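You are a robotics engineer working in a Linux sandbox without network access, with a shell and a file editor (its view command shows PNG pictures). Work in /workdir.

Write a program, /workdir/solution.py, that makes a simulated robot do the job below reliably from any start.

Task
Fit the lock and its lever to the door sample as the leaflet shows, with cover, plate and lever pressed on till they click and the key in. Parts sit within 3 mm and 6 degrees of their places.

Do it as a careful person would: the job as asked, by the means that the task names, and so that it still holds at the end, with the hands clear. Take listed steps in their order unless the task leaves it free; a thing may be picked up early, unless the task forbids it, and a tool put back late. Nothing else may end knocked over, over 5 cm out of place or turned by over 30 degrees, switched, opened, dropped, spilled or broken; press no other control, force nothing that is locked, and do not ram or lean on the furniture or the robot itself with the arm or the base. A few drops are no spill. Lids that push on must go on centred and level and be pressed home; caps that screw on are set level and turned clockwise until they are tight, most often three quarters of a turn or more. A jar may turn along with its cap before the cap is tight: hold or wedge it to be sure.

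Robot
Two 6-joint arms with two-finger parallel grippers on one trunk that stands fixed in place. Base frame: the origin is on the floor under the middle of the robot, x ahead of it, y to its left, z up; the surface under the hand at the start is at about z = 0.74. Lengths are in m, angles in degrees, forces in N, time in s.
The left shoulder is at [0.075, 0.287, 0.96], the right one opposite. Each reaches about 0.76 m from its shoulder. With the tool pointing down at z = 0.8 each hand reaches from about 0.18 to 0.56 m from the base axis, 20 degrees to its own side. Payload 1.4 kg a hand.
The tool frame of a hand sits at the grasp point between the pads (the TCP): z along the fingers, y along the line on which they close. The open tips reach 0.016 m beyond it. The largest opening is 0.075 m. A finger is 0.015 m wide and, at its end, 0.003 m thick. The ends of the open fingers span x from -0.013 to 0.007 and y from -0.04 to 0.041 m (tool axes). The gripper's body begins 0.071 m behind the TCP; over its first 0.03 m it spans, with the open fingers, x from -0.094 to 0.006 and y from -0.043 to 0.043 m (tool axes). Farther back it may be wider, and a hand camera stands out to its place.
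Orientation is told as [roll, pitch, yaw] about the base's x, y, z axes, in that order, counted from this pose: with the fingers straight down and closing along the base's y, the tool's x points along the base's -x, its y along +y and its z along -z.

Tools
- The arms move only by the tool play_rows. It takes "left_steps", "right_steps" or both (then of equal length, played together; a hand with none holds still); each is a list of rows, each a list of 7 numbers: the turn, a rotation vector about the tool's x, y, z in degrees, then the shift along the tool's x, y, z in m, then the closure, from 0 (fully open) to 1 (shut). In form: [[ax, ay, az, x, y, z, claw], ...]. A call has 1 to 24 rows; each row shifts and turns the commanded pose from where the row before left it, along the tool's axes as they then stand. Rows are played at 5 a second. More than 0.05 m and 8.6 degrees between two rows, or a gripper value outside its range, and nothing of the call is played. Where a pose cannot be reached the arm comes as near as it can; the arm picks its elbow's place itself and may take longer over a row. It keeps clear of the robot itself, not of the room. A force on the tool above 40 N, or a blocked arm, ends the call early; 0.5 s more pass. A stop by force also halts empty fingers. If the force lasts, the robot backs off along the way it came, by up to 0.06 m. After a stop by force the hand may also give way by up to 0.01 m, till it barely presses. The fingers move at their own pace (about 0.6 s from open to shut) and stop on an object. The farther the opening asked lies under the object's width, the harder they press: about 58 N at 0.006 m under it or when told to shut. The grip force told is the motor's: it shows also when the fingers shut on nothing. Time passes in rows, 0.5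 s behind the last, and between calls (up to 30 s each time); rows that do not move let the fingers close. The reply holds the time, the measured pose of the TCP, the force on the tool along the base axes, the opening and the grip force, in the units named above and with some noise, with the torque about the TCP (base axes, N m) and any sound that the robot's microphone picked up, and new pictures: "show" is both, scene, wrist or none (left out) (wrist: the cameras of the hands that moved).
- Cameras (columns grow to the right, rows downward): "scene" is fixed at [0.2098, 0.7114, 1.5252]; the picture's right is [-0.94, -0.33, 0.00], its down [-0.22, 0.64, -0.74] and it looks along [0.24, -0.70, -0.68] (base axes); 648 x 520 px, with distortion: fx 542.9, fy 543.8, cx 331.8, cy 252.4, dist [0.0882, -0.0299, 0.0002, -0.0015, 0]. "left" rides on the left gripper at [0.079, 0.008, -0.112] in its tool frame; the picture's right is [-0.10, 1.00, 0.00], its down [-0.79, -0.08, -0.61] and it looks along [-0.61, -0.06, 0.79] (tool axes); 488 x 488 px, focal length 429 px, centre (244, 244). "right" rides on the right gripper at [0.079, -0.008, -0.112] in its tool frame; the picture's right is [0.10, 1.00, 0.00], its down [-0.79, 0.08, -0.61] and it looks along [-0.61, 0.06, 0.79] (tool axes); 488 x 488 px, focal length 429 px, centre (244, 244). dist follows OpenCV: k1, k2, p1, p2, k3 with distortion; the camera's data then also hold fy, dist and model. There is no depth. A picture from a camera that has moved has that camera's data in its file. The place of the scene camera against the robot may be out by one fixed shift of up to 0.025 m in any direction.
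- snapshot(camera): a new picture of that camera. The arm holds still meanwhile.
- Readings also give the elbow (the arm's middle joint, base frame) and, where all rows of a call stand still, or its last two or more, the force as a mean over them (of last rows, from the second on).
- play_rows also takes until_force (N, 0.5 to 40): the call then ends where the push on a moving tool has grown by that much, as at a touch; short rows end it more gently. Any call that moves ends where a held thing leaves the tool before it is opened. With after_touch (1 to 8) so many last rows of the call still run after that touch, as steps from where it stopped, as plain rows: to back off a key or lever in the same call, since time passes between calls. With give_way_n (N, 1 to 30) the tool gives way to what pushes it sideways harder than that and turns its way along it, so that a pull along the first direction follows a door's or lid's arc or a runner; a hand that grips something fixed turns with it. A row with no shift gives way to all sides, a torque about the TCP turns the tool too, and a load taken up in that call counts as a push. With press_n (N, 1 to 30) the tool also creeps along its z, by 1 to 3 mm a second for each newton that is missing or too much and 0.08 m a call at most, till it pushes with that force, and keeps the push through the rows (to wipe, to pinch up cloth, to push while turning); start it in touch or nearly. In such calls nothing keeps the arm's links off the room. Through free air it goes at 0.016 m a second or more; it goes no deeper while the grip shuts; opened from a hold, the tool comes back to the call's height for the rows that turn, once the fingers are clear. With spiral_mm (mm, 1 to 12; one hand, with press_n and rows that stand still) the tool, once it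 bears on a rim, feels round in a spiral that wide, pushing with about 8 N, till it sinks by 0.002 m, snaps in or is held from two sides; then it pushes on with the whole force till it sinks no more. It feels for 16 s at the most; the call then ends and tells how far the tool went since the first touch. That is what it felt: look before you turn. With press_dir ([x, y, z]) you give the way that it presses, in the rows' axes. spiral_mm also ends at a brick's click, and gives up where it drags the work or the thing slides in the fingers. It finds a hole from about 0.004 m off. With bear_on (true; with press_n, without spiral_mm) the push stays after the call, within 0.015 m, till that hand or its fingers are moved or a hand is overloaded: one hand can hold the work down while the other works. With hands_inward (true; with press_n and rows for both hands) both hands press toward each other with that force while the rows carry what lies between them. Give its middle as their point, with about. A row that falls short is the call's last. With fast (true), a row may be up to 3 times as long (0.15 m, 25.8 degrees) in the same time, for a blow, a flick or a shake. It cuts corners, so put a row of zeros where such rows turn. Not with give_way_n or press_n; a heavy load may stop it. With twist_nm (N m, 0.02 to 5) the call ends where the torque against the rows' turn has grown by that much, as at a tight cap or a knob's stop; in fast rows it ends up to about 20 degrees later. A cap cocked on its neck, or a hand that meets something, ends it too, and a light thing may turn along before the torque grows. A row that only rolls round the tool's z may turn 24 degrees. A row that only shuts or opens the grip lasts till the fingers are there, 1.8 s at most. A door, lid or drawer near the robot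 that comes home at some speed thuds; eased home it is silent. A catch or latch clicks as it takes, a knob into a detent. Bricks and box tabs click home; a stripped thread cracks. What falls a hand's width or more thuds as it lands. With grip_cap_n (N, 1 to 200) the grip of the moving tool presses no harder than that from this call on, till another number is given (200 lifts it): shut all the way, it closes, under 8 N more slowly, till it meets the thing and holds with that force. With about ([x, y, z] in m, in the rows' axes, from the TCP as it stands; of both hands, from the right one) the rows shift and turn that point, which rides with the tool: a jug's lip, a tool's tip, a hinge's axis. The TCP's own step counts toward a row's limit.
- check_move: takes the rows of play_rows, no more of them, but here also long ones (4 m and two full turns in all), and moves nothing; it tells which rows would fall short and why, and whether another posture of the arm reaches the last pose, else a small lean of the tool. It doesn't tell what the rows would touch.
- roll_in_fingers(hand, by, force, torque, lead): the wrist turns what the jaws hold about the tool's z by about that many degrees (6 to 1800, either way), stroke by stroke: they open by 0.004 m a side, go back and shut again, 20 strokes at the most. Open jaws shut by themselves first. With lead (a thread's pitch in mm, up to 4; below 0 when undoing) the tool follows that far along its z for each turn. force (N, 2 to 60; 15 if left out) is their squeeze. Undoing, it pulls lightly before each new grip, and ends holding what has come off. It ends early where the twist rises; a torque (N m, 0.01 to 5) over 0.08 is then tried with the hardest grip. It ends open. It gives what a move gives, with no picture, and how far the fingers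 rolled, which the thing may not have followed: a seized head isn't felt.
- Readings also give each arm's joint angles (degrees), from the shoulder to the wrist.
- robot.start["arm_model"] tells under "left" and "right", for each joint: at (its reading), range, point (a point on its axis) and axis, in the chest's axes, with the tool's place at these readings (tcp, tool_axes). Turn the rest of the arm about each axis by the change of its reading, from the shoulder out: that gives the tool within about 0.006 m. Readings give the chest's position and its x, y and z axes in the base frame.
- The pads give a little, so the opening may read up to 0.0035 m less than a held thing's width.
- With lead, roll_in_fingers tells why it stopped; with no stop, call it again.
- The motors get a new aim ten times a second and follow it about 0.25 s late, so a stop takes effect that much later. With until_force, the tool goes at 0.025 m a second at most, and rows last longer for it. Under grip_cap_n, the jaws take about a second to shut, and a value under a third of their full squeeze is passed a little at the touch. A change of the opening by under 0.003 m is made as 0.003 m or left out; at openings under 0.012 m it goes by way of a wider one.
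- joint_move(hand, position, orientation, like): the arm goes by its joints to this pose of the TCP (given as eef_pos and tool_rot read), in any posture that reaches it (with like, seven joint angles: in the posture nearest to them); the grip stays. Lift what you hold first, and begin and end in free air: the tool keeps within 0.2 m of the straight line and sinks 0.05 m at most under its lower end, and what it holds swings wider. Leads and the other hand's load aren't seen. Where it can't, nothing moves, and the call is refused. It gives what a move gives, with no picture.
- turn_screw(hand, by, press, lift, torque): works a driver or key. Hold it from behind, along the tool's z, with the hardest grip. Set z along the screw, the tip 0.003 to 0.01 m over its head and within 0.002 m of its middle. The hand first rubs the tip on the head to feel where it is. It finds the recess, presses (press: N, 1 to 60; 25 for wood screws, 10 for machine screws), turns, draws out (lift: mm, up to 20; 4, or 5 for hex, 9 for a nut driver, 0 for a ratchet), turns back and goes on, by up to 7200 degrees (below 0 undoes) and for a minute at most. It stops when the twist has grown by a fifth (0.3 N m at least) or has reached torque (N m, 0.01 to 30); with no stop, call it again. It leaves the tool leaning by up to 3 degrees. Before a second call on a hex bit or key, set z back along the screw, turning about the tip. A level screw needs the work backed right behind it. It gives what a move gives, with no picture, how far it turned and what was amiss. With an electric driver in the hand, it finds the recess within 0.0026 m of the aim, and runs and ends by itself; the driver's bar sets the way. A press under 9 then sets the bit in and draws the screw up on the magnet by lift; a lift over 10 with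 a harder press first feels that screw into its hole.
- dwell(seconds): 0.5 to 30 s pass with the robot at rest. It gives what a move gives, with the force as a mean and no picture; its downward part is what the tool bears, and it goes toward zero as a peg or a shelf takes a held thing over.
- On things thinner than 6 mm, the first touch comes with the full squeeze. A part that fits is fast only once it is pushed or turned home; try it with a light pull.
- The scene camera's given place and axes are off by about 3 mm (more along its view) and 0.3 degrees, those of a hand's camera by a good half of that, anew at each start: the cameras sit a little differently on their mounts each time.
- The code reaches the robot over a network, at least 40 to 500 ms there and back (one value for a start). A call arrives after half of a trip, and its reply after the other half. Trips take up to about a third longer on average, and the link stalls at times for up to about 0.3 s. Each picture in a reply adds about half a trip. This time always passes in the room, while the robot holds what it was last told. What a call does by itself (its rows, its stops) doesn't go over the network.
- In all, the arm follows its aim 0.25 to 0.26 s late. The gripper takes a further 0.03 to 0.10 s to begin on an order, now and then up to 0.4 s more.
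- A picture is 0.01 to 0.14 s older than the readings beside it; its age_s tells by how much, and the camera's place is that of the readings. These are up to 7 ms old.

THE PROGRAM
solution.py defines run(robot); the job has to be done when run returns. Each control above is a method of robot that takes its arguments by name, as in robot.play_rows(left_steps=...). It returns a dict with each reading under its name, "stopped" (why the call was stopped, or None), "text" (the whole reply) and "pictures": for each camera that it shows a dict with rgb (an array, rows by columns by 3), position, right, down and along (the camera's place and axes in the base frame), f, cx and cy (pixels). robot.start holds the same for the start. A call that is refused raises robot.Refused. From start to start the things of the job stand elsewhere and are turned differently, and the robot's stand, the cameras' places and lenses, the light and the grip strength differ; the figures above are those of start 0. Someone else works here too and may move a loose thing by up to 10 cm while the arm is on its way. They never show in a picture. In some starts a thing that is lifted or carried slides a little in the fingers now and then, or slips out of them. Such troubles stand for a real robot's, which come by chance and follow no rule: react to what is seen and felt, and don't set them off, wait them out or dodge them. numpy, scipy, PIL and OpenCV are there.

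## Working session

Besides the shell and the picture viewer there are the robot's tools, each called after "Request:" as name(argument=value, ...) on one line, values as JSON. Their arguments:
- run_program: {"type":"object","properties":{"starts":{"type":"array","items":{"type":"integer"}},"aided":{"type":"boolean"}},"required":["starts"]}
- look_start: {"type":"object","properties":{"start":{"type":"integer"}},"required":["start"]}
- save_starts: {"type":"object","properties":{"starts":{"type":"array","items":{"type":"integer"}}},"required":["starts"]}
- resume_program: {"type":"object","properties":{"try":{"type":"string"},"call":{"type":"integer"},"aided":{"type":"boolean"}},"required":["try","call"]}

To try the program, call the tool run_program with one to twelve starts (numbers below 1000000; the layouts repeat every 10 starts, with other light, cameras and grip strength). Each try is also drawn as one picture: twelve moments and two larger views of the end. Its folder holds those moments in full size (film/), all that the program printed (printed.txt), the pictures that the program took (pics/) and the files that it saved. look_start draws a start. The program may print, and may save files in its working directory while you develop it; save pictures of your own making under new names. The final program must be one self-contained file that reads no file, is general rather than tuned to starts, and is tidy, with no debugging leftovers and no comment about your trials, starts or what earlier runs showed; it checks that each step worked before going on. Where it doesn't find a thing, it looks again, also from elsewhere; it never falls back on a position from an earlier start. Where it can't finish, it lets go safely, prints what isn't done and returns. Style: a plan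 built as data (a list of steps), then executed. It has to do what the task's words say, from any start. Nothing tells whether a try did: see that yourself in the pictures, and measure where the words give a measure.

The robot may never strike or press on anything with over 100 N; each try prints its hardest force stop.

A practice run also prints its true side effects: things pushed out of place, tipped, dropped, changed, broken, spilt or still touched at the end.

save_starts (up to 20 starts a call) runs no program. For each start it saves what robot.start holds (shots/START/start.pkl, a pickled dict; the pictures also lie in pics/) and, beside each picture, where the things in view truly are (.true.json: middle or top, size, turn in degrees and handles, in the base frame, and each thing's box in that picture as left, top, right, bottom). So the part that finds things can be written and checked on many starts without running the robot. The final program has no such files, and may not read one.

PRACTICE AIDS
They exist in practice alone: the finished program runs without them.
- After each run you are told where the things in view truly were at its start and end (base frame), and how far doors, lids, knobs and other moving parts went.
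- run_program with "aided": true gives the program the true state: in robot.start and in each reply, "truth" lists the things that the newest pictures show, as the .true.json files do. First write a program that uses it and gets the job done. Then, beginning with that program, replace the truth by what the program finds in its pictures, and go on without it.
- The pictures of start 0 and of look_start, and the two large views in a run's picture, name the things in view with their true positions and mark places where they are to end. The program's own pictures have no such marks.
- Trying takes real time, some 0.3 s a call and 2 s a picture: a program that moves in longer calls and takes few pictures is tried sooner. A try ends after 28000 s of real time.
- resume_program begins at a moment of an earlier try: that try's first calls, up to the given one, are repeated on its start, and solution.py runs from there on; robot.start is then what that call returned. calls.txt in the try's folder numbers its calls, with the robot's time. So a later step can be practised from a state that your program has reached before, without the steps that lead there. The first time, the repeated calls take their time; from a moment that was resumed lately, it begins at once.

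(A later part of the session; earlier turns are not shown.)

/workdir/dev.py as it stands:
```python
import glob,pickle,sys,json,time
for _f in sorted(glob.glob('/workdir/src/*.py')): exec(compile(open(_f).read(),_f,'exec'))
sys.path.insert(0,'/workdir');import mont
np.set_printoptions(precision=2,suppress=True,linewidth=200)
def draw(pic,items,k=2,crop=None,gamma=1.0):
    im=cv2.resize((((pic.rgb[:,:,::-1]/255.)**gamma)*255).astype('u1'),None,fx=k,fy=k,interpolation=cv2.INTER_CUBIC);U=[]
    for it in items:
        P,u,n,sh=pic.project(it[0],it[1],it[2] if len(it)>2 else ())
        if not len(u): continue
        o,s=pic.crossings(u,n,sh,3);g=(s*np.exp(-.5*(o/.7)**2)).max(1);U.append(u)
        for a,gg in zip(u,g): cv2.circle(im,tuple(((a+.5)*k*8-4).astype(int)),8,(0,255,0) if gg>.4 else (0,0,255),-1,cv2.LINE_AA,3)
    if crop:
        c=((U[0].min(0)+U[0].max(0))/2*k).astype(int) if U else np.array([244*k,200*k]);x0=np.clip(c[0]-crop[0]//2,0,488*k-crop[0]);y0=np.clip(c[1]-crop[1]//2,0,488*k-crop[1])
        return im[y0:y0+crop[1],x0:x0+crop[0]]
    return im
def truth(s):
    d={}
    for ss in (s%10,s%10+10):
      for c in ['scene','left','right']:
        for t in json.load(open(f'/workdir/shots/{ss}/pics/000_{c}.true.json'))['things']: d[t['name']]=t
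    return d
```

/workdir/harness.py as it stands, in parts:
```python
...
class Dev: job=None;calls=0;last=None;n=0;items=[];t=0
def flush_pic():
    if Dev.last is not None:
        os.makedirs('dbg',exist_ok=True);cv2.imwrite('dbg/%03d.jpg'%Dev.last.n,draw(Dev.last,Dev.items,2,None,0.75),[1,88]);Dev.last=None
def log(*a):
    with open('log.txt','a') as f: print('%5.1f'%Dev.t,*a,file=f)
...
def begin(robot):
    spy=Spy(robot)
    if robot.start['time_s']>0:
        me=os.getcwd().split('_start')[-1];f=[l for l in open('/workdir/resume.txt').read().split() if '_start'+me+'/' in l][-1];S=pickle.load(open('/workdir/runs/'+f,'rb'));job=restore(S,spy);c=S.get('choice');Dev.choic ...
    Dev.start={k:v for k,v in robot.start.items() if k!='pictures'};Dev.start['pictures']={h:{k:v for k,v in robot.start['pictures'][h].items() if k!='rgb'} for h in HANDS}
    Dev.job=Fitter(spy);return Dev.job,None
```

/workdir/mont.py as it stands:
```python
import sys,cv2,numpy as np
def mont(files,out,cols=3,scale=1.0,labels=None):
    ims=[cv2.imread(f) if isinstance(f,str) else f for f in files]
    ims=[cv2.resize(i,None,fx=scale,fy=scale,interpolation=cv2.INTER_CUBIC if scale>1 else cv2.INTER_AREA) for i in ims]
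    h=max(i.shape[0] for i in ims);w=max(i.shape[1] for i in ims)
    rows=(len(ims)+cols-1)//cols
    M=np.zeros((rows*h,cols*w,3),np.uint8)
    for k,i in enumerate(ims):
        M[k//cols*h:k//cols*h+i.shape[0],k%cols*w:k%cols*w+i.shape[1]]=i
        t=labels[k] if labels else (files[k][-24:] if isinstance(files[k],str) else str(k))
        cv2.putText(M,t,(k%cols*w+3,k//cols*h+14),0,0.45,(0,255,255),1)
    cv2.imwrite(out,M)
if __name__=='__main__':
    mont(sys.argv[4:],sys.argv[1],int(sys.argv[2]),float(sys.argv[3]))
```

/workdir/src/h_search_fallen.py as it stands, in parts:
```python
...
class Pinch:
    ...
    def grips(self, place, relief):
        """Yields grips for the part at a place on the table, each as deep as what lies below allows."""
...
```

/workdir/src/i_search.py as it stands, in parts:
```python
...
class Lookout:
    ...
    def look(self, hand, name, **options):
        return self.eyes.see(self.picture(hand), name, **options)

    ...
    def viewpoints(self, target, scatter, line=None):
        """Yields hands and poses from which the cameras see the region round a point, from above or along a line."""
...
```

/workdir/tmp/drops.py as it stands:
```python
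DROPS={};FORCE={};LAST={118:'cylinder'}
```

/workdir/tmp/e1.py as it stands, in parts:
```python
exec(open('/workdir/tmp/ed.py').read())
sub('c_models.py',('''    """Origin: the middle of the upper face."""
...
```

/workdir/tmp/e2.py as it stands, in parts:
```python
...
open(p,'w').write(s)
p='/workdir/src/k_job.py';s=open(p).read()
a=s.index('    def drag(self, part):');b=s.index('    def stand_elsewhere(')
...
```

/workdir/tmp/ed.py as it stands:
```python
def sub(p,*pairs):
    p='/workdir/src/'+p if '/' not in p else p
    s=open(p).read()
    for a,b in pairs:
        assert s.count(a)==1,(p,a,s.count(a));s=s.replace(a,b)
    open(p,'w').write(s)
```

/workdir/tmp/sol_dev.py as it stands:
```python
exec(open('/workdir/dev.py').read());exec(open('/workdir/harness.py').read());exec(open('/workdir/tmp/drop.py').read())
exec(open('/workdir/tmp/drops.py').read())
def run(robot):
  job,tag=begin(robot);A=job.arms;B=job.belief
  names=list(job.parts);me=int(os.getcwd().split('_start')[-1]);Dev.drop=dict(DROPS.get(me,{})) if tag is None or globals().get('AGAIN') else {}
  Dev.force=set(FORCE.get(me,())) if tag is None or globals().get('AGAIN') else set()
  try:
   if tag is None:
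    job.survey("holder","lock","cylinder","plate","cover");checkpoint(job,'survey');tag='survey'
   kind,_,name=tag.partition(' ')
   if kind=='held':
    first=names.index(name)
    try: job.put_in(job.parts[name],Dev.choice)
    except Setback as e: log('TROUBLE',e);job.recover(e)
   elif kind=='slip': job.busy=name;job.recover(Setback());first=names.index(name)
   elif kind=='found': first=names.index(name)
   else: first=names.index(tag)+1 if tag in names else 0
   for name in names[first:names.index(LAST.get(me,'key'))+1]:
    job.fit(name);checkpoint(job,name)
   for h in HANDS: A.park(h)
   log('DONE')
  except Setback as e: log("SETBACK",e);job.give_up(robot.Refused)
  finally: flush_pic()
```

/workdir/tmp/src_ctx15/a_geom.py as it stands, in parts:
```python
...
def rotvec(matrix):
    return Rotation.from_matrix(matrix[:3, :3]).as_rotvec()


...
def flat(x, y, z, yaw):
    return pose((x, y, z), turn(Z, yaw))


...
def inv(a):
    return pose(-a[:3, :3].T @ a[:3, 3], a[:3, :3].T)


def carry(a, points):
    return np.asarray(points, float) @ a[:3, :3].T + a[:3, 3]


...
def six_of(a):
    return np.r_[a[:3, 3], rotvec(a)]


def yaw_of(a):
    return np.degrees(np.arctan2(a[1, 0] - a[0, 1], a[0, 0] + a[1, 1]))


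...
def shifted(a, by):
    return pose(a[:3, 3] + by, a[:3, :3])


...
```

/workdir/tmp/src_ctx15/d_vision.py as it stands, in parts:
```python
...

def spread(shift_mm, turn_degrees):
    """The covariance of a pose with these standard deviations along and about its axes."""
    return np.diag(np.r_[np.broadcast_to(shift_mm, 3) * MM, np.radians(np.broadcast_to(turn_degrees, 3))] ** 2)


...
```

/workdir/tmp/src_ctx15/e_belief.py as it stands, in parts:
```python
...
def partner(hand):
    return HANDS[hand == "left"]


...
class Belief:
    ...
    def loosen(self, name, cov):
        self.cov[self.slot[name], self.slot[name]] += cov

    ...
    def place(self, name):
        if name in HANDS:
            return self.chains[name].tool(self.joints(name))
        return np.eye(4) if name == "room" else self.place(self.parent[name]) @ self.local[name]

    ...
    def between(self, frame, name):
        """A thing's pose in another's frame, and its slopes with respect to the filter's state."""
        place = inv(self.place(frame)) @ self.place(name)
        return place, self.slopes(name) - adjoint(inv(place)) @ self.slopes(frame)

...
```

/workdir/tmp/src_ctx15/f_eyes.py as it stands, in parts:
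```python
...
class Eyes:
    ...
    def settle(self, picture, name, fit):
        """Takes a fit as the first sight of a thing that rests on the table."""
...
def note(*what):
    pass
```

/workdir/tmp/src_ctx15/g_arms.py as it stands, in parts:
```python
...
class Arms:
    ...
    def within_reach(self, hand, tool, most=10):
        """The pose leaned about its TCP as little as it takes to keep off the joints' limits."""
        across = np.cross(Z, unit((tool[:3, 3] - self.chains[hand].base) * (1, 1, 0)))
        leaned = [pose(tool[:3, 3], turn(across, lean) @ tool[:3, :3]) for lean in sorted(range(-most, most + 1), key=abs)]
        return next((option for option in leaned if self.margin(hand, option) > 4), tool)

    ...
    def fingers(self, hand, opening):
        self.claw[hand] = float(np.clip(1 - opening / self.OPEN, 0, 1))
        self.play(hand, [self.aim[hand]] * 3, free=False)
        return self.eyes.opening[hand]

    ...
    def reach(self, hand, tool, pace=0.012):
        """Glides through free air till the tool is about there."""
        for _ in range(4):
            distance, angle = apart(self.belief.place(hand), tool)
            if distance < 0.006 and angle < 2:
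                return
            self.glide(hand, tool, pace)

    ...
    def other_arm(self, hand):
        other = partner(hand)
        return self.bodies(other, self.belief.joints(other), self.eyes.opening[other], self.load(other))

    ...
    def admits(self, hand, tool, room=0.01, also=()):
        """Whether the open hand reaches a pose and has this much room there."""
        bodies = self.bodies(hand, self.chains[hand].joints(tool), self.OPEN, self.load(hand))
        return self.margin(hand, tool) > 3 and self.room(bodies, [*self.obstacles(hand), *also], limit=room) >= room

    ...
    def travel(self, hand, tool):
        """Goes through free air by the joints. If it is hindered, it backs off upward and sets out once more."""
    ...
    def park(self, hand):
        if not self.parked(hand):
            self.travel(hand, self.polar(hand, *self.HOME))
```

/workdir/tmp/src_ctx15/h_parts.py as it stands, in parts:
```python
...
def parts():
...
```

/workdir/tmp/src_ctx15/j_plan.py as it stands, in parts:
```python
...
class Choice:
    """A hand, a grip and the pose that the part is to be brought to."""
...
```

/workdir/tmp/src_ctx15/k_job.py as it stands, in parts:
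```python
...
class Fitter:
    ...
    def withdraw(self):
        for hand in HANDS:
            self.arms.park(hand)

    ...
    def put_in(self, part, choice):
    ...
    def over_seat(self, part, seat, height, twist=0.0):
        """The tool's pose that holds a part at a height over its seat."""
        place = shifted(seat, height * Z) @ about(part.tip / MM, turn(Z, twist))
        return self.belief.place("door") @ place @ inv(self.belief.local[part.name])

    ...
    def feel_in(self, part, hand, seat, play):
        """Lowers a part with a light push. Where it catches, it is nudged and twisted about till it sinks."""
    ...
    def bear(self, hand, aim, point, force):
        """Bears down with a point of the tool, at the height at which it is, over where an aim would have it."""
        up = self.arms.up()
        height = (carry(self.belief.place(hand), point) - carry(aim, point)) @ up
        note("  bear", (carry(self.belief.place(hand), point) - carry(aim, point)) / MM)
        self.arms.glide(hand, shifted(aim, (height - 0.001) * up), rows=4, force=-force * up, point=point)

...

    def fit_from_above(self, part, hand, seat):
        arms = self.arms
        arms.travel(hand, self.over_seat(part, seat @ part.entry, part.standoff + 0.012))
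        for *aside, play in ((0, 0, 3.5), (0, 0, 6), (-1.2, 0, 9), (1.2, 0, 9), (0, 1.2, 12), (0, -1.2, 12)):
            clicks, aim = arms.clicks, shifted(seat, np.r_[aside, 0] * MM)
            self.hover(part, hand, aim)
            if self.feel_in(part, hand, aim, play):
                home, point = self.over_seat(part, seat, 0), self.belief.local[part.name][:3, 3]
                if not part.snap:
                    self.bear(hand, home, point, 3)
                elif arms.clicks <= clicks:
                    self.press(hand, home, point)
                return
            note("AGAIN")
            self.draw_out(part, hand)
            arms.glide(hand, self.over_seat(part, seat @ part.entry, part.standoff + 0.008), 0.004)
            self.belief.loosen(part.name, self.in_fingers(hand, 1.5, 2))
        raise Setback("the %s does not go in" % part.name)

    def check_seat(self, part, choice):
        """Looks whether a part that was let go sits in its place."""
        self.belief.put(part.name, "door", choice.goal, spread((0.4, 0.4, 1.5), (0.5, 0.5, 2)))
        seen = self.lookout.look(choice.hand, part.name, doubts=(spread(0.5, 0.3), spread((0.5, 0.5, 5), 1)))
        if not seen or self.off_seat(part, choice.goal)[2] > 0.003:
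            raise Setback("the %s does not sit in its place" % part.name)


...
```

```bash
cd /workdir; echo 063_start125/ck_318.pkl >> resume.txt; cat > solution.py <<'E'
exec(open('/workdir/dev.py').read());exec(open('/workdir/harness.py').read())
def run(robot):
  job,tag=begin(robot);A=job.arms;B=job.belief;part=job.parts['lever'];hand='right';grip=job.grips[hand]
  try:
    for k in range(3):
        def aim(h): return A.within_reach(hand,B.place('door')@shifted(part.seat@grip.tool,np.array([.028,0,.012+h])))
        A.travel(hand,aim(0.03));job.settle(hand,aim(0.015),0.002);job.settle(hand,aim(0),0.0012)
        log('w',A.fingers(hand,0), six_of(inv(aim(0))@B.place(hand))*1000)
        if k: job.settle(hand,aim(0),0.001,tries=2)
        A.fingers(hand,grip.opening);A.reach(hand,aim(0.03),0.006)
        A.travel(hand,B.place('door')@shifted(part.seat@grip.tool,.032*Z))
        job.check_seat(part,Choice(0,hand,grip,part.seat))
  finally: flush_pic()
E
```

```text
(no output)
```

Request:
resume_program(try="063_start125", call=318)

```text
start 125: the program ran to its end; ended at 614 s after 32 calls; force stops 0; side effects: none; picture: runs/065_start125/film.png
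truly, at the start (base frame, m): mortise lock middle [0.653, 0.222, 0.771], turned -105.0 degrees; lock cylinder middle [0.393, -0.405, 0.774], turned 8.0 degrees; square spindle middle [0.496, -0.378, 0.791], turned -69.0 degrees; handle rose middle [0.567, -0.366, 0.769], turned -69.0 degrees; door key middle [0.545, -0.504, 0.772], turned -69.0 degrees; rose cover middle [0.465, 0.17, 0.745], turned -71.0 degrees; keyhole plate middle [0.365, 0.09, 0.744], turned -72.0 degrees; door lever middle [0.654, -0.461, 0.798], turned -69.0 degrees; fittings holder middle [0.561, -0.433, 0.768], turned -69.0 degrees
truly, at the end (base frame, m): mortise lock middle [0.509, -0.055, 0.786], turned -90.0 degrees; lock cylinder middle [0.53, -0.105, 0.786], turned -90.0 degrees; door key middle [0.545, -0.504, 0.772], turned -69.0 degrees; rose cover middle [0.53, -0.025, 0.812], turned -100.0 degrees; keyhole plate middle [0.53, -0.105, 0.812], turned -90.0 degrees; door lever middle [0.586, -0.029, 0.846], turned -94.0 degrees; lock rest middle [0.665, 0.219, 0.752], turned -104.0 degrees; door lock leaflet middle [0.848, -0.007, 0.873], turned -90.0 degrees; dip tube middle [0.535, 0.482, 0.761], turned -90.0 degrees; drain frame middle [0.435, 0.615, 0.76], turned -90.0 degrees; fittings holder middle [0.561, -0.434, 0.768], turned -69.0 degrees; trap cup middle [0.542, 0.565, 0.772], turned -90.0 degrees
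```

```bash
cd /workdir; grep -v -e " door " -e " holder " runs/065_start125/log.txt | cut -c1-130 | head -40
```

```text
569.8   settle [-11.7   2.9  -9.4] [-0.4 -0.4  0.1]
571.4   settle [ 0.4 -0.1 -1.1] [ 0.1  0.1 -0.1]
571.4   settle [-10.2  -0.1 -11.7] [ 0.1  0.1 -0.1]
573.0   settle [-4.1 -0.  -4.4] [-0.4 -0.2  0.1]
574.3   settle [-1.1 -1.1 -1. ] [0.1 0.1 0. ]
575.7 w 0.0183 [-1.23 -1.94 -0.82 15.54 -1.35 35.37]
580.8   pic 73 r lever 0.64/143 s5 [ 0.6  0.   0.7  0.1  0.2 -3.9]
580.8   off [0.1 0.  0.9] [ 0.1  0.2 -3.9]
583.2   settle [-10.    1.8  -7.7] [-0.3 -0.  -0.2]
584.7   settle [-0.2 -0.8 -1.2] [ 0.1  0.1 -0.1]
584.7   settle [-10.8  -0.8 -11.8] [ 0.1  0.1 -0.1]
586.2   settle [-0.6 -0.6 -0.7] [ 0.1  0.1 -0. ]
587.7 w 0.0185 [ 1.18 -1.98  1.15 14.25 -4.72 26.87]
587.7   settle [ 1.2 -2.   1.2] [ 0.8 -0.3  1.5]
588.8   settle [ 1.1 -2.   1.1] [ 1.  -0.1  2. ]
596.4   pic 74 r lever 0.66/156 s5 [ 0.7 -0.1  0.7  0.1  0.3 -3.9]
596.4   off [ 0.2 -0.1  0.9] [ 0.1  0.3 -3.9]
598.8   settle [ -7.3  -0.2 -10.3] [ 0.1  0.6 -0.4]
600.3   settle [-0.9  1.9  0.5] [-0.4 -0.3  0.1]
600.3   settle [-11.5   1.9 -10.1] [-0.4 -0.3  0.1]
601.8   settle [-2.5  0.2 -1.1] [-0.1 -0.3  0.2]
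603.1   settle [ 0.7 -0.2 -0.1] [-0. -0.  0.]
604.5 w 0.0185 [ 0.31 -0.87  0.16 11.96 -3.35 32.89]
604.5   settle [ 0.3 -0.9  0.2] [ 0.7 -0.2  1.9]
605.6   settle [ 0.2 -0.9  0.3] [ 0.8 -0.1  1.9]
613.3   pic 75 r lever 0.65/141 s5 [ 0.8 -0.2  0.7  0.1  0.2 -3.9]
613.3   off [ 0.2 -0.1  0.9] [ 0.1  0.2 -3.9]
```

```bash
cd /workdir; awk '/CHECKPOINT 282/,/CHECKPOINT 299/' runs/063_start125/log.txt | grep -v -e " door " -e " holder " | cut -c1-130 | head -30; python mont.py tmp/m.png 3 0.45 runs/063_start125/dbg/06[6-9].jpg runs/063_start125/dbg/07[1-2].jpg
```

```text
513.8 CHECKPOINT 282 plate
513.8 TAKE lever right 15.30895774049154 [ 7.1  0.  -7.1] 0.019
518.9   pic 65 r lever 0.56/136 s3 [ 0.9 -0.2 -1.1 -0.5 -0.   0.1]
521.4   pic 66 r lever 0.69/151 s4 [ 0.3  0.8  0.6  0.5 -0.1 -0.1]
524.9   settle [-5.6 -0.5 -3.5] [-0.1 -0.3 -0.2]
526.2   settle [ 0.5 -0.   1.3] [-0.2  0.3  0.1]
526.2   pic 67 r lever 0.82/81 s7 [-0.6 -1.   0.7  0.1  0.1 -0.1]
526.2   settle [0.4 0.7 1.9] [-0.3  0.2 -0.1]
527.8   settle [3.1 2.  3.4] [-0.2  0.3  0.2]
528.9   settle [ 1.9  1.  -0.3] [-0.   0.2  0.1]
529.9   settle [ 1.5  0.7 -0.5] [0.  0.1 0. ]
531.0   settle [-1.7  0.4 -1.6] [-0.3 -0.2  0. ]
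532.1   settle [-1.2 -1.3 -1.1] [ 0.1 -0.  -0.1]
534.0 closed 18.2 19.0 [-1.2 -0.  -1.1  0.1 -0.  -0.1]
537.6 excess -0.25041635089969105
537.6   pic 68 r lever 0.84/76 s0 [-1.   0.2 -0.3  0.3  0.3 -0.1]
537.6 in hand [-1.9  0.  -0.9  0.3 -0.4 -0.3] 1.249583649100309
539.4 CALL 299 dwell {'seconds': 0.5} F [-0.7, 1.0, -1.3] 
539.4 CHECKPOINT 299 held lever
```

View /workdir/tmp/m.png

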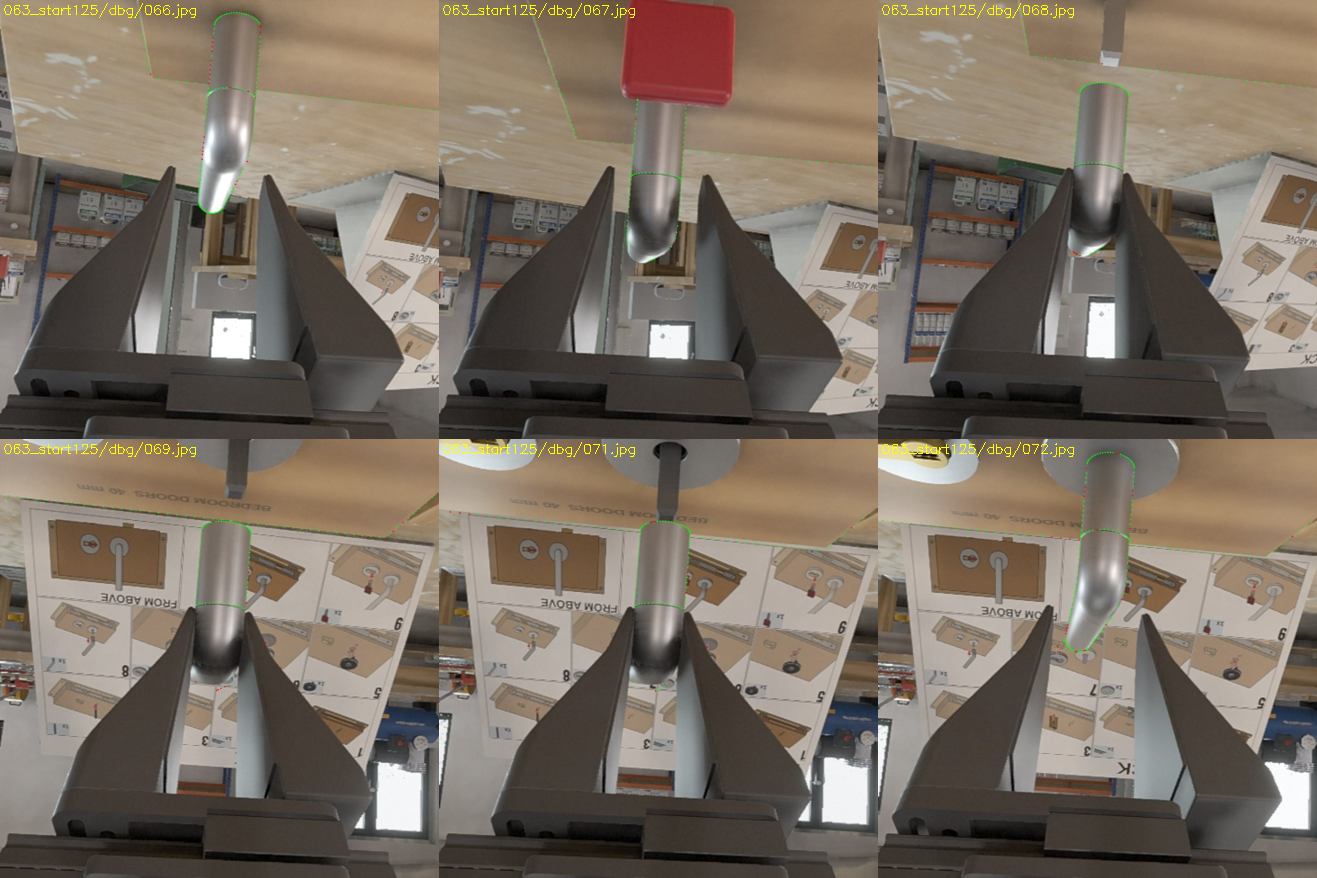

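```bash
cd /workdir; python - <<'E'
exec(open('tmp/ed.py').read())
sub('src/k_job.py',
('''            if self.feel_in(part, hand, aim, play):
                home, point''','''            if self.feel_in(part, hand, aim, play):
                if part.name == "lever" and arms.clicks <= clicks:
                    self.straighten(part, hand, seat)
                home, point'''),
('''    def fit_from_above(self, part, hand, seat):
''','''    def straighten(self, part, hand, seat):
        """Turns the lever on the spindle till it points the right way, which only the other hand's camera can see."""
        arms, belief, other = self.arms, self.belief, partner(hand)
        views = (view for viewer, view in self.lookout.viewpoints(carry(belief.place(part.name), 0.08 * X + 0.05 * Z), 0.02)
                 if viewer == other and arms.admits(other, view, 0.03, arms.other_arm(other)))
        arms.claw[other] = 0.0
        for view in islice(views, 2):
            arms.travel(other, view)
            for _ in range(4):
                belief.loosen(part.name, spread(0.3, (0.2, 0.2, 3)))
                seen = self.lookout.look(other, part.name, quality=0.55, count=80)
                note("  straighten", yaw_of(inv(seat) @ belief.between("door", part.name)[0]))
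                if not seen or abs(yaw_of(inv(seat) @ belief.between("door", part.name)[0])) < 1.2:
                    break
                self.bear(hand, self.over_seat(part, seat, 0), belief.local[part.name][:3, 3], 1.5)
            if seen:
                break
        arms.park(other)

    def fit_from_above(self, part, hand, seat):
'''))
E
grep -n "def yaw_of" -A3 src/a_geom.py; grep -n "def loosen" -A8 src/e_belief.py; echo 063_start125/ck_299.pkl >> resume.txt; echo "DROPS={};FORCE={};LAST={125:'lever'}" > tmp/drops.py; cp tmp/sol_dev.py solution.py
```

```text
69:def yaw_of(a):
70-    return np.degrees(np.arctan2(a[1, 0] - a[0, 1], a[0, 0] + a[1, 1]))
71-
72-
132:    def loosen(self, name, cov):
133-        self.cov[self.slot[name], self.slot[name]] += cov
134-
135-    def hang(self, name, parent):
136-        """Gives a thing another parent where it stands."""
137-        self.local[name], slopes = self.between(parent, name)
138-        change = np.eye(len(self.cov))
139-        change[self.slot[name]] = slopes
140-        self.cov = change @ self.cov @ change.T
```

Request:
resume_program(try="063_start125", call=299)

```text
start 125: the program ran to its end; ended at 598 s after 34 calls; force stops 0; side effects: none; picture: runs/066_start125/film.png
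truly, at the start (base frame, m): mortise lock middle [0.653, 0.222, 0.771], turned -105.0 degrees; lock cylinder middle [0.393, -0.405, 0.774], turned 8.0 degrees; square spindle middle [0.496, -0.378, 0.791], turned -69.0 degrees; handle rose middle [0.567, -0.366, 0.769], turned -69.0 degrees; door key middle [0.545, -0.504, 0.772], turned -69.0 degrees; rose cover middle [0.465, 0.17, 0.745], turned -71.0 degrees; keyhole plate middle [0.365, 0.09, 0.744], turned -72.0 degrees; door lever middle [0.654, -0.461, 0.798], turned -69.0 degrees; fittings holder middle [0.561, -0.433, 0.768], turned -69.0 degrees
truly, at the end (base frame, m): mortise lock middle [0.509, -0.055, 0.786], turned -90.0 degrees; lock cylinder middle [0.53, -0.105, 0.786], turned -90.0 degrees; door key middle [0.545, -0.504, 0.772], turned -69.0 degrees; rose cover middle [0.53, -0.025, 0.812], turned -99.0 degrees; keyhole plate middle [0.53, -0.105, 0.812], turned -90.0 degrees; door lever middle [0.586, -0.027, 0.846], turned -92.0 degrees; drain grate middle [0.431, 0.485, 0.76], turned -90.0 degrees; grate rest middle [0.431, 0.485, 0.749], turned -90.0 degrees; dip tube middle [0.535, 0.482, 0.761], turned -90.0 degrees; drain frame middle [0.435, 0.615, 0.76], turned -90.0 degrees; fittings holder middle [0.561, -0.434, 0.768], turned -69.0 degrees; trap cup middle [0.542, 0.565, 0.772], turned -90.0 degrees
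```

```bash
cd /workdir; grep -v -e " holder " runs/066_start125/log.txt | grep -v settle | cut -c1-130 | head -40;  python mont.py tmp/m.png 3 0.45 runs/066_start125/dbg/07[2-4].jpg
```

```text
546.0   pic 69 r door 0.88/51 s0 [-0.2  0.2 -0.2  0.1  0.   0. ]
546.0   pic 69 r lever 0.75/77 s10 [-2.3 -0.2  0.6 -0.1  1.   1.1]
549.9   pic 70 r door 0.80/47 s0 [-0.2  0.1 -0.1 -0.   0.1  0. ]
549.9   pic 70 r lever 0.78/77 s3 [-1.1 -0.1  0.3 -0.1  0.5  0.7]
552.6   pic 71 r door 0.78/46 s0 [-0.  -0.2 -0.1 -0.   0.  -0.1]
552.6   pic 71 r lever 0.76/76 s1 [-0.8 -0.   0.2 -0.   0.1  0.2]
558.0   off [-0.2 -0.3 26.8] [-0.  -0.1  0.1]
559.4   off [-1.1  0.2 21.3] [-0.   0.2  0.1]
561.7   off [-0.3  0.7  7.8] [0.1 0.  0.1]
566.8   pic 72 l door 0.54/118 s4 [ 1.3 -0.4  0.7  0.1 -0.3  0.2]
566.8   pic 72 l lever 0.85/140 s14 [ 0.3 -3.1 -3.4 -0.4  1.2 -3.3]
566.8   straighten -2.353231461914032
566.8   bear [-1.2 -0.1  5.8]
568.9   pic 73 l door 0.54/142 s2 [-0.1  0.1  0.2  0.1 -0.   0.1]
568.9   pic 73 l lever 0.82/137 s4 [ 0.6 -2.4 -1.4 -0.3  0.6 -0.5]
568.9   straighten 0.02843056941597097
574.3   bear [ 0.2 -1.2  0.9]
577.1   shove 12
577.1   bear [1.5 1.4 2.4]
580.2   shove 16
580.2   bear [1.7 1.2 2.9]
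584.2 CALL 326 play_rows {} F [1.0, -0.9, 4.3] heard: snap
584.2   shove 20
589.2   pic 74 r door 0.76/45 s3 [ 0.1 -1.1 -0.7  0.   0.1 -0.3]
589.2   pic 74 r lever 0.68/151 s3 [ 0.6  0.6  0.2  0.   0.3 -1.9]
589.2   off [0.1 0.3 0.4] [ 0.   0.4 -1.9]
591.0 CALL 331 dwell {'seconds': 0.5} F [0.5, -0.1, -0.6] 
591.0 CHECKPOINT 331 lever
597.4 DONE
```

View /workdir/tmp/m.png

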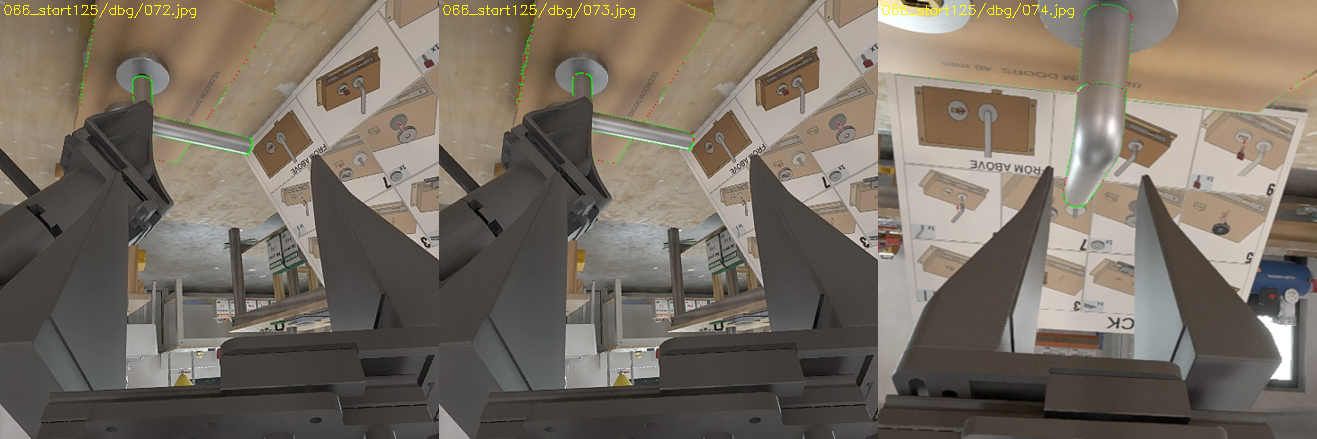

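```bash
cd /workdir; cat > solution.py <<'E'
exec(open('/workdir/dev.py').read());exec(open('/workdir/harness.py').read())
def run(robot):
  job,tag=begin(robot);A=job.arms;B=job.belief;part=job.parts['lever']
  def truth(tag):
    r=robot.snapshot(camera='left');r2=robot.snapshot(camera='right')
    T={t['name']:t for t in r['truth']+r2['truth']}
    log('TRUTH',tag,[{k:v for k,v in t.items() if k in('name','middle','turn','turn_deg','turned','tilt','tilt_deg','yaw_deg','yaw')} for n,t in T.items() if 'lever' in n or 'spindle' in n],'bel',np.degrees(rotvec(B.between('door','lever')[0])).round(1),'door yaw %.1f'%yaw_of(B.place('door')))
    if tag=='start': log([t for n,t in T.items() if 'lever' in n])
  park=A.park;A.park=lambda h:None
  bear=job.bear
  def b(*a): truth('pre');bear(*a);truth('post')
  job.bear=b
  try:
    truth('start');job.put_in(part,Dev.choice);truth('end')
  finally: flush_pic()
E
```

```text
(no output)
```

Request:
resume_program(try="063_start125", call=299, aided=true)

```text
start 125: the program crashed; ended at 547 s after 5 calls; force stops 0; side effects: dl lever is still touched; picture: runs/067_start125/film.png
truly, at the start (base frame, m): mortise lock middle [0.653, 0.222, 0.771], turned -105.0 degrees; lock cylinder middle [0.393, -0.405, 0.774], turned 8.0 degrees; square spindle middle [0.496, -0.378, 0.791], turned -69.0 degrees; handle rose middle [0.567, -0.366, 0.769], turned -69.0 degrees; door key middle [0.545, -0.504, 0.772], turned -69.0 degrees; rose cover middle [0.465, 0.17, 0.745], turned -71.0 degrees; keyhole plate middle [0.365, 0.09, 0.744], turned -72.0 degrees; door lever middle [0.654, -0.461, 0.798], turned -69.0 degrees; fittings holder middle [0.561, -0.433, 0.768], turned -69.0 degrees
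truly, at the end (base frame, m): mortise lock middle [0.509, -0.055, 0.786], turned -90.0 degrees; lock cylinder middle [0.53, -0.105, 0.786], turned -90.0 degrees; square spindle middle [0.53, -0.025, 0.798], turned -90.0 degrees; door key middle [0.545, -0.504, 0.772], turned -69.0 degrees; rose cover middle [0.53, -0.025, 0.812], turned -100.0 degrees; keyhole plate middle [0.53, -0.105, 0.812], turned -90.0 degrees; door lever middle [0.585, -0.027, 0.891], turned -90.0 degrees; lock rest middle [0.665, 0.219, 0.752], turned -104.0 degrees; door lock leaflet middle [0.848, -0.007, 0.873], turned -90.0 degrees; drain grate middle [0.431, 0.485, 0.76], turned -90.0 degrees; grate rest middle [0.431, 0.485, 0.749], turned -90.0 degrees; dip tube middle [0.535, 0.482, 0.761], turned -90.0 degrees; drain frame middle [0.435, 0.615, 0.76], turned -90.0 degrees; fittings holder middle [0.561, -0.434, 0.768], turned -69.0 degrees; trap cup middle [0.542, 0.565, 0.772], turned -90.0 degrees
Traceback (most recent call last):
  File "solution.py", line 14, in run
    truth('start');job.put_in(part,Dev.choice);truth('end')
                   ~~~~~~~~~~^^^^^^^^^^^^^^^^^
  File "/workdir/src/k_job.py", line 86, in put_in
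    self.fit_from_above(part, choice.hand, choice.goal)
    ~~~~~~~~~~~~~~~~~~~^^^^^^^^^^^^^^^^^^^^^^^^^^^^^^^^
  File "/workdir/src/k_job.py", line 527, in fit_from_above
    self.hover(part, hand, aim)
    ~~~~~~~~~~^^^^^^^^^^^^^^^^^
  File "/workdir/src/k_job.py", line 427, in hover
    self.look_at_load(hand)
    ~~~~~~~~~~~~~~~~~^^^^^^
  File "/workdir/src/k_job.py", line 167, in look_at_load
    name, picture = self.arms.held[hand], self.lookout.picture(hand)
                                          ~~~~~~~~~~~~~~~~~~~~^^^^^^
  File "/workdir/src/i_search.py", line 24, in picture
    picture = self.arms.picture(hand)
  File "/workdir/src/g_arms.py", line 102, in picture
    return self.eyes.open_picture(hand, reply["pictures"][hand])
           ~~~~~~~~~~~~~~~~~~~~~~^^^^^^^^^^^^^^^^^^^^^^^^^^^^^^^
  File "<string>", line 38, in _op
AttributeError: Can't get local object 'run.<locals>.<lambda>'
```

```bash
cd /workdir; grep -v -e " holder " -e " door 0" runs/067_start125/log.txt | grep -v settle | cut -c1-330 | head -40
```

```text
  0.0 TRUTH start [{'name': 'square spindle', 'yaw': -90.0, 'tilt': 1}, {'name': 'door lever', 'yaw': -69.0, 'tilt': 0}] bel [ 0.1  0.3 21.8] door yaw 0.7
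  0.0 [{'name': 'door lever', 'centre': [0.655, -0.463, 0.839], 'size': [0.019, 0.132, 0.06], 'yaw': -69.0, 'tilt': 0, 'foot_top_z': [0.809, 0.869]}]
```

```bash
cd /workdir; python - <<'E'
s=open('solution.py').read()
s=s.replace("park=A.park;A.park=lambda h:None","Arms.park=lambda s,h:None").replace("bear=job.bear\n","bear=Fitter.bear\n").replace("job.bear=b","Fitter.bear=b").replace("('name','middle','turn','turn_deg','turned','tilt','tilt_deg','yaw_deg','yaw')} for","('centre','tilt','yaw')} for").replace("    if tag=='start': log([t for n,t in T.items() if 'lever' in n])\n","")
s=s.replace("[{k:v for k,v in t.items() if k in('centre','tilt','yaw')} for n,t in T.items() if 'lever' in n or 'spindle' in n]","[(n[-5:],t['centre'],t['yaw'],t['tilt']) for n,t in T.items() if 'lever' in n or 'spindle' in n]")
open('solution.py','w').write(s)
E
```

```text
(no output)
```

Request:
resume_program(try="063_start125", call=299, aided=true)

```text
start 125: the program ran to its end; ended at 590 s after 48 calls; force stops 0; side effects: none; picture: runs/068_start125/film.png
truly, at the start (base frame, m): mortise lock middle [0.653, 0.222, 0.771], turned -105.0 degrees; lock cylinder middle [0.393, -0.405, 0.774], turned 8.0 degrees; square spindle middle [0.496, -0.378, 0.791], turned -69.0 degrees; handle rose middle [0.567, -0.366, 0.769], turned -69.0 degrees; door key middle [0.545, -0.504, 0.772], turned -69.0 degrees; rose cover middle [0.465, 0.17, 0.745], turned -71.0 degrees; keyhole plate middle [0.365, 0.09, 0.744], turned -72.0 degrees; door lever middle [0.654, -0.461, 0.798], turned -69.0 degrees; fittings holder middle [0.561, -0.433, 0.768], turned -69.0 degrees
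truly, at the end (base frame, m): mortise lock middle [0.509, -0.055, 0.786], turned -90.0 degrees; lock cylinder middle [0.53, -0.105, 0.786], turned -90.0 degrees; door key middle [0.545, -0.504, 0.772], turned -69.0 degrees; rose cover middle [0.53, -0.025, 0.812], turned -100.0 degrees; keyhole plate middle [0.53, -0.105, 0.812], turned -90.0 degrees; door lever middle [0.586, -0.024, 0.846], turned -89.0 degrees; lock rest middle [0.665, 0.219, 0.752], turned -104.0 degrees; door lock leaflet middle [0.848, -0.007, 0.873], turned -90.0 degrees; dip tube middle [0.535, 0.482, 0.761], turned -90.0 degrees; fittings holder middle [0.561, -0.434, 0.768], turned -69.0 degrees
```

```bash
cd /workdir; grep -v -e " holder " -e " door 0" runs/068_start125/log.txt | grep -v settle | cut -c1-230 | head -40
```

```text
  0.0 TRUTH start [('indle', [0.53, -0.025, 0.798], -90.0, 1), ('lever', [0.655, -0.463, 0.839], -69.0, 0)] bel [ 0.1  0.3 21.8] door yaw 0.7
546.5   pic 69 r lever 0.82/82 s1 [ 0.3 -0.  -0.  -0.  -0.1 -0.6]
549.1   pic 70 r lever 0.80/82 s0 [ 0.  -0.1  0.  -0.1  0.1 -0.1]
551.8   pic 71 r lever 0.81/82 s1 [ 0.1 -0.  -0.  -0.1  0.1 -0.2]
556.3   off [-0.6  0.4 26.4] [0.  0.3 0.1]
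558.6   off [-1.1 -0.6  9.8] [0.1 0.2 0. ]
560.4   off [1.2 0.4 2. ] [ 0.3 -0.2 -0.1]
565.5   pic 72 l lever 0.81/138 s5 [-0.4 -0.5 -0.3 -0.5 -0.3 -0.3]
565.5   straighten -0.6426797008706517
565.5 TRUTH pre [('indle', [0.53, -0.025, 0.798], -90.0, 1), ('lever', [0.586, -0.025, 0.849], -90.0, 1)] bel [ 0.1 -0.2 -0.6] door yaw 0.7
565.5   bear [0.8 0.1 1.9]
568.1 TRUTH post [('indle', [0.53, -0.025, 0.798], -90.0, 1), ('lever', [0.586, -0.024, 0.848], -89.0, 1)] bel [ 0.2 -0.4  0.2] door yaw 0.7
569.8   shove 12
569.8 TRUTH pre [('indle', [0.53, -0.025, 0.798], -90.0, 1), ('lever', [0.586, -0.024, 0.849], -89.0, 1)] bel [ 0.4 -0.7  0.1] door yaw 0.7
569.8   bear [1.7 2.3 3.2]
571.7 TRUTH post [('indle', [0.53, -0.025, 0.798], -90.0, 1), ('lever', [0.586, -0.024, 0.848], -89.0, 1)] bel [ 0.3 -0.6  0.2] door yaw 0.7
573.9   shove 16
573.9 TRUTH pre [('indle', [0.529, -0.025, 0.798], -90.0, 1), ('lever', [0.586, -0.024, 0.848], -89.0, 1)] bel [ 0.4 -0.4  0.1] door yaw 0.7
573.9   bear [2.2 1.3 4.2]
575.8 TRUTH post [('indle', [0.529, -0.025, 0.798], -90.0, 1), ('lever', [0.586, -0.025, 0.848], -89.0, 1)] bel [ 0.5 -0.4  0.1] door yaw 0.7
578.8   shove 20
578.8 TRUTH pre [('indle', [0.529, -0.025, 0.798], -90.0, 0), ('lever', [0.586, -0.025, 0.848], -89.0, 0)] bel [ 0.3 -0.1  0.2] door yaw 0.7
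578.8   bear [1.8 1.2 4.3]
580.7 TRUTH post [('indle', [0.529, -0.025, 0.798], -90.0, 0), ('lever', [0.586, -0.025, 0.848], -89.0, 1)] bel [ 0.5 -0.2  0. ] door yaw 0.7
583.9 CALL 323 play_rows {} F [-1.8, -1.6, 4.0] heard: snap
583.9   shove 24
588.9   pic 73 r lever 0.66/151 s3 [-0.2  0.8  0.1 -0.1  0.4  0.9]
588.9   off [-0.1  0.4  0. ] [-0.1  0.4  0.9]
588.9 TRUTH end [('indle', [0.529, -0.025, 0.798], -90.0, 0), ('lever', [0.586, -0.024, 0.846], -89.0, 0)] bel [-0.1  0.4  0.9] door yaw 0.7
```

```bash
cd /workdir; python - <<'E'
exec(open('tmp/ed.py').read())
sub('src/k_job.py',
('''                belief.loosen(part.name, spread(0.3, (0.2, 0.2, 3)))
''','''                belief.loosen(part.name, spread((2, 1, 2), (0.3, 0.7, 3)))
'''),
('''                if not seen or abs(yaw_of(inv(seat) @ belief.between("door", part.name)[0])) < 1.2:''',
'''                if not seen or abs(yaw_of(inv(seat) @ belief.between("door", part.name)[0])) < 1:'''))
E
cp tmp/sol_dev.py solution.py
```

```text
(no output)
```

Request:
resume_program(try="063_start125", call=299)

```text
start 125: the program ran to its end; ended at 592 s after 28 calls; force stops 0; side effects: none; picture: runs/069_start125/film.png
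truly, at the start (base frame, m): mortise lock middle [0.653, 0.222, 0.771], turned -105.0 degrees; lock cylinder middle [0.393, -0.405, 0.774], turned 8.0 degrees; square spindle middle [0.496, -0.378, 0.791], turned -69.0 degrees; handle rose middle [0.567, -0.366, 0.769], turned -69.0 degrees; door key middle [0.545, -0.504, 0.772], turned -69.0 degrees; rose cover middle [0.465, 0.17, 0.745], turned -71.0 degrees; keyhole plate middle [0.365, 0.09, 0.744], turned -72.0 degrees; door lever middle [0.654, -0.461, 0.798], turned -69.0 degrees; fittings holder middle [0.561, -0.433, 0.768], turned -69.0 degrees
truly, at the end (base frame, m): mortise lock middle [0.509, -0.055, 0.786], turned -90.0 degrees; lock cylinder middle [0.53, -0.105, 0.786], turned -90.0 degrees; square spindle middle [0.53, -0.025, 0.798], turned -90.0 degrees; door key middle [0.545, -0.504, 0.772], turned -69.0 degrees; rose cover middle [0.53, -0.025, 0.812], turned -100.0 degrees; keyhole plate middle [0.53, -0.105, 0.812], turned -90.0 degrees; door lever middle [0.586, -0.025, 0.846], turned -90.0 degrees; drain grate middle [0.431, 0.485, 0.76], turned -90.0 degrees; grate rest middle [0.431, 0.485, 0.749], turned -90.0 degrees; dip tube middle [0.535, 0.482, 0.761], turned -90.0 degrees; drain frame middle [0.435, 0.615, 0.76], turned -90.0 degrees; fittings holder middle [0.561, -0.434, 0.768], turned -69.0 degrees; trap cup middle [0.542, 0.565, 0.772], turned -90.0 degrees
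```

```bash
cd /workdir; grep -v -e " holder " -e " door 0" runs/069_start125/log.txt | grep -v settle | cut -c1-130 | head -40
```

```text
546.0   pic 69 r lever 0.83/77 s1 [-0.  -0.   0.  -0.   0.  -0.5]
548.9   pic 70 r lever 0.82/82 s1 [ 0.2 -0.  -0.  -0.1 -0.  -0.4]
550.6   pic 71 r lever 0.79/82 s0 [ 0.2 -0.  -0.  -0.1  0.  -0.1]
553.7   off [ 0.5  1.2 28. ] [ 0.2 -0.   0.1]
555.1   off [-2.  -0.6 23.7] [-0.1  0.5 -0.1]
557.5   off [-1.4 -0.5  7. ] [-0.   0.4 -0.1]
562.6   pic 72 l lever 0.85/139 s2 [-0.1 -1.2 -1.  -0.5 -0.3  0.2]
562.6   straighten 0.056481132677007766
568.1   bear [-1.4 -1.2  6. ]
571.0   shove 12
571.0   bear [1.  2.2 2.9]
574.3   shove 16
574.3   bear [2.2 1.2 3.1]
578.4 CALL 320 play_rows {} F [5.9, 2.5, 2.1] heard: snap
578.4   shove 20
583.4   pic 73 r lever 0.67/153 s2 [1.  0.4 0.4 0.2 0.3 0. ]
583.4   off [0.2 0.2 0.7] [0.1 0.3 0. ]
585.4 CALL 325 dwell {'seconds': 0.5} F [0.8, 0.3, -1.2] 
585.4 CHECKPOINT 325 lever
591.9 DONE
```

```bash
cd /workdir; cat > solution.py <<'E'
exec(open('/workdir/dev.py').read());exec(open('/workdir/harness.py').read())
def run(robot):
  job,tag=begin(robot);A=job.arms;B=job.belief;part=job.parts['lever']
  hover=Fitter.hover
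  def h(s,part,hand,seat):
    hover(s,part,hand,seat);B.local['lever']=B.local['lever']@flat(0,0,0,-4)
    s.settle(hand,s.over_seat(part,seat,part.catches[0]+.004),.0015,carry(B.local['lever'],part.tip),3)
  Fitter.hover=h
  try: job.put_in(part,Dev.choice);job.withdraw()
  finally: flush_pic()
E
```

```text
(no output)
```

Request:
resume_program(try="063_start125", call=299)

```text
start 125: the program ran to its end; ended at 598 s after 33 calls; force stops 0; side effects: none; picture: runs/070_start125/film.png
truly, at the start (base frame, m): mortise lock middle [0.653, 0.222, 0.771], turned -105.0 degrees; lock cylinder middle [0.393, -0.405, 0.774], turned 8.0 degrees; square spindle middle [0.496, -0.378, 0.791], turned -69.0 degrees; handle rose middle [0.567, -0.366, 0.769], turned -69.0 degrees; door key middle [0.545, -0.504, 0.772], turned -69.0 degrees; rose cover middle [0.465, 0.17, 0.745], turned -71.0 degrees; keyhole plate middle [0.365, 0.09, 0.744], turned -72.0 degrees; door lever middle [0.654, -0.461, 0.798], turned -69.0 degrees; fittings holder middle [0.561, -0.433, 0.768], turned -69.0 degrees
truly, at the end (base frame, m): mortise lock middle [0.509, -0.055, 0.786], turned -90.0 degrees; lock cylinder middle [0.53, -0.105, 0.786], turned -90.0 degrees; square spindle middle [0.53, -0.025, 0.798], turned -91.0 degrees; door key middle [0.545, -0.504, 0.772], turned -69.0 degrees; rose cover middle [0.53, -0.025, 0.812], turned -100.0 degrees; keyhole plate middle [0.53, -0.105, 0.812], turned -90.0 degrees; door lever middle [0.586, -0.026, 0.846], turned -91.0 degrees; drain grate middle [0.431, 0.485, 0.76], turned -90.0 degrees; grate rest middle [0.431, 0.485, 0.749], turned -90.0 degrees; dip tube middle [0.535, 0.482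, 0.761], turned -90.0 degrees; drain frame middle [0.435, 0.615, 0.76], turned -90.0 degrees; fittings holder middle [0.561, -0.434, 0.768], turned -69.0 degrees; trap cup middle [0.542, 0.565, 0.772], turned -90.0 degrees
```

```bash
cd /workdir; grep -v -e " holder " -e " door 0" runs/070_start125/log.txt | grep -v settle | cut -c1-130 | head -40
```

```text
546.2   pic 69 r lever 0.78/76 s4 [-1.2 -0.1  0.4 -0.1  0.5  0. ]
550.2   pic 70 r lever 0.79/76 s2 [-0.7 -0.1  0.2 -0.1  0.1  0.4]
552.9   pic 71 r lever 0.80/76 s2 [-0.5 -0.1  0.2 -0.1 -0.   0.4]
559.5   off [ 0.4 -0.2 28.7] [ 0.3 -0.4 -0.2]
561.0   off [-1.7 -0.6 23.3] [-0.3  0.4 -0.1]
563.3   off [-1.3 -0.4  9.5] [-0.2  0.1  0.1]
568.8   pic 72 l lever 0.84/158 s5 [ 0.  -1.9 -1.5 -0.4  1.2  2.1]
568.8   straighten 2.423084953182695
568.8   bear [-1.7 -1.3  8.2]
570.9   pic 73 l lever 0.81/158 s1 [-0.1 -1.  -1.1 -0.3  0.1 -0.1]
570.9   straighten 0.16605146234045007
576.8   bear [-1.8 -1.9  3.6]
579.6   shove 12
579.6   bear [0.8 0.9 2.7]
582.7   shove 16
582.7   bear [0.8 0.5 2.3]
586.6 CALL 327 play_rows {} F [2.8, 1.3, 4.2] heard: snap
586.6   shove 20
591.6   pic 74 r lever 0.66/144 s3 [ 0.9  0.3  0.5  0.3  0.4 -0.4]
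591.6   off [0.2 0.1 0.8] [ 0.2  0.4 -0.4]
```

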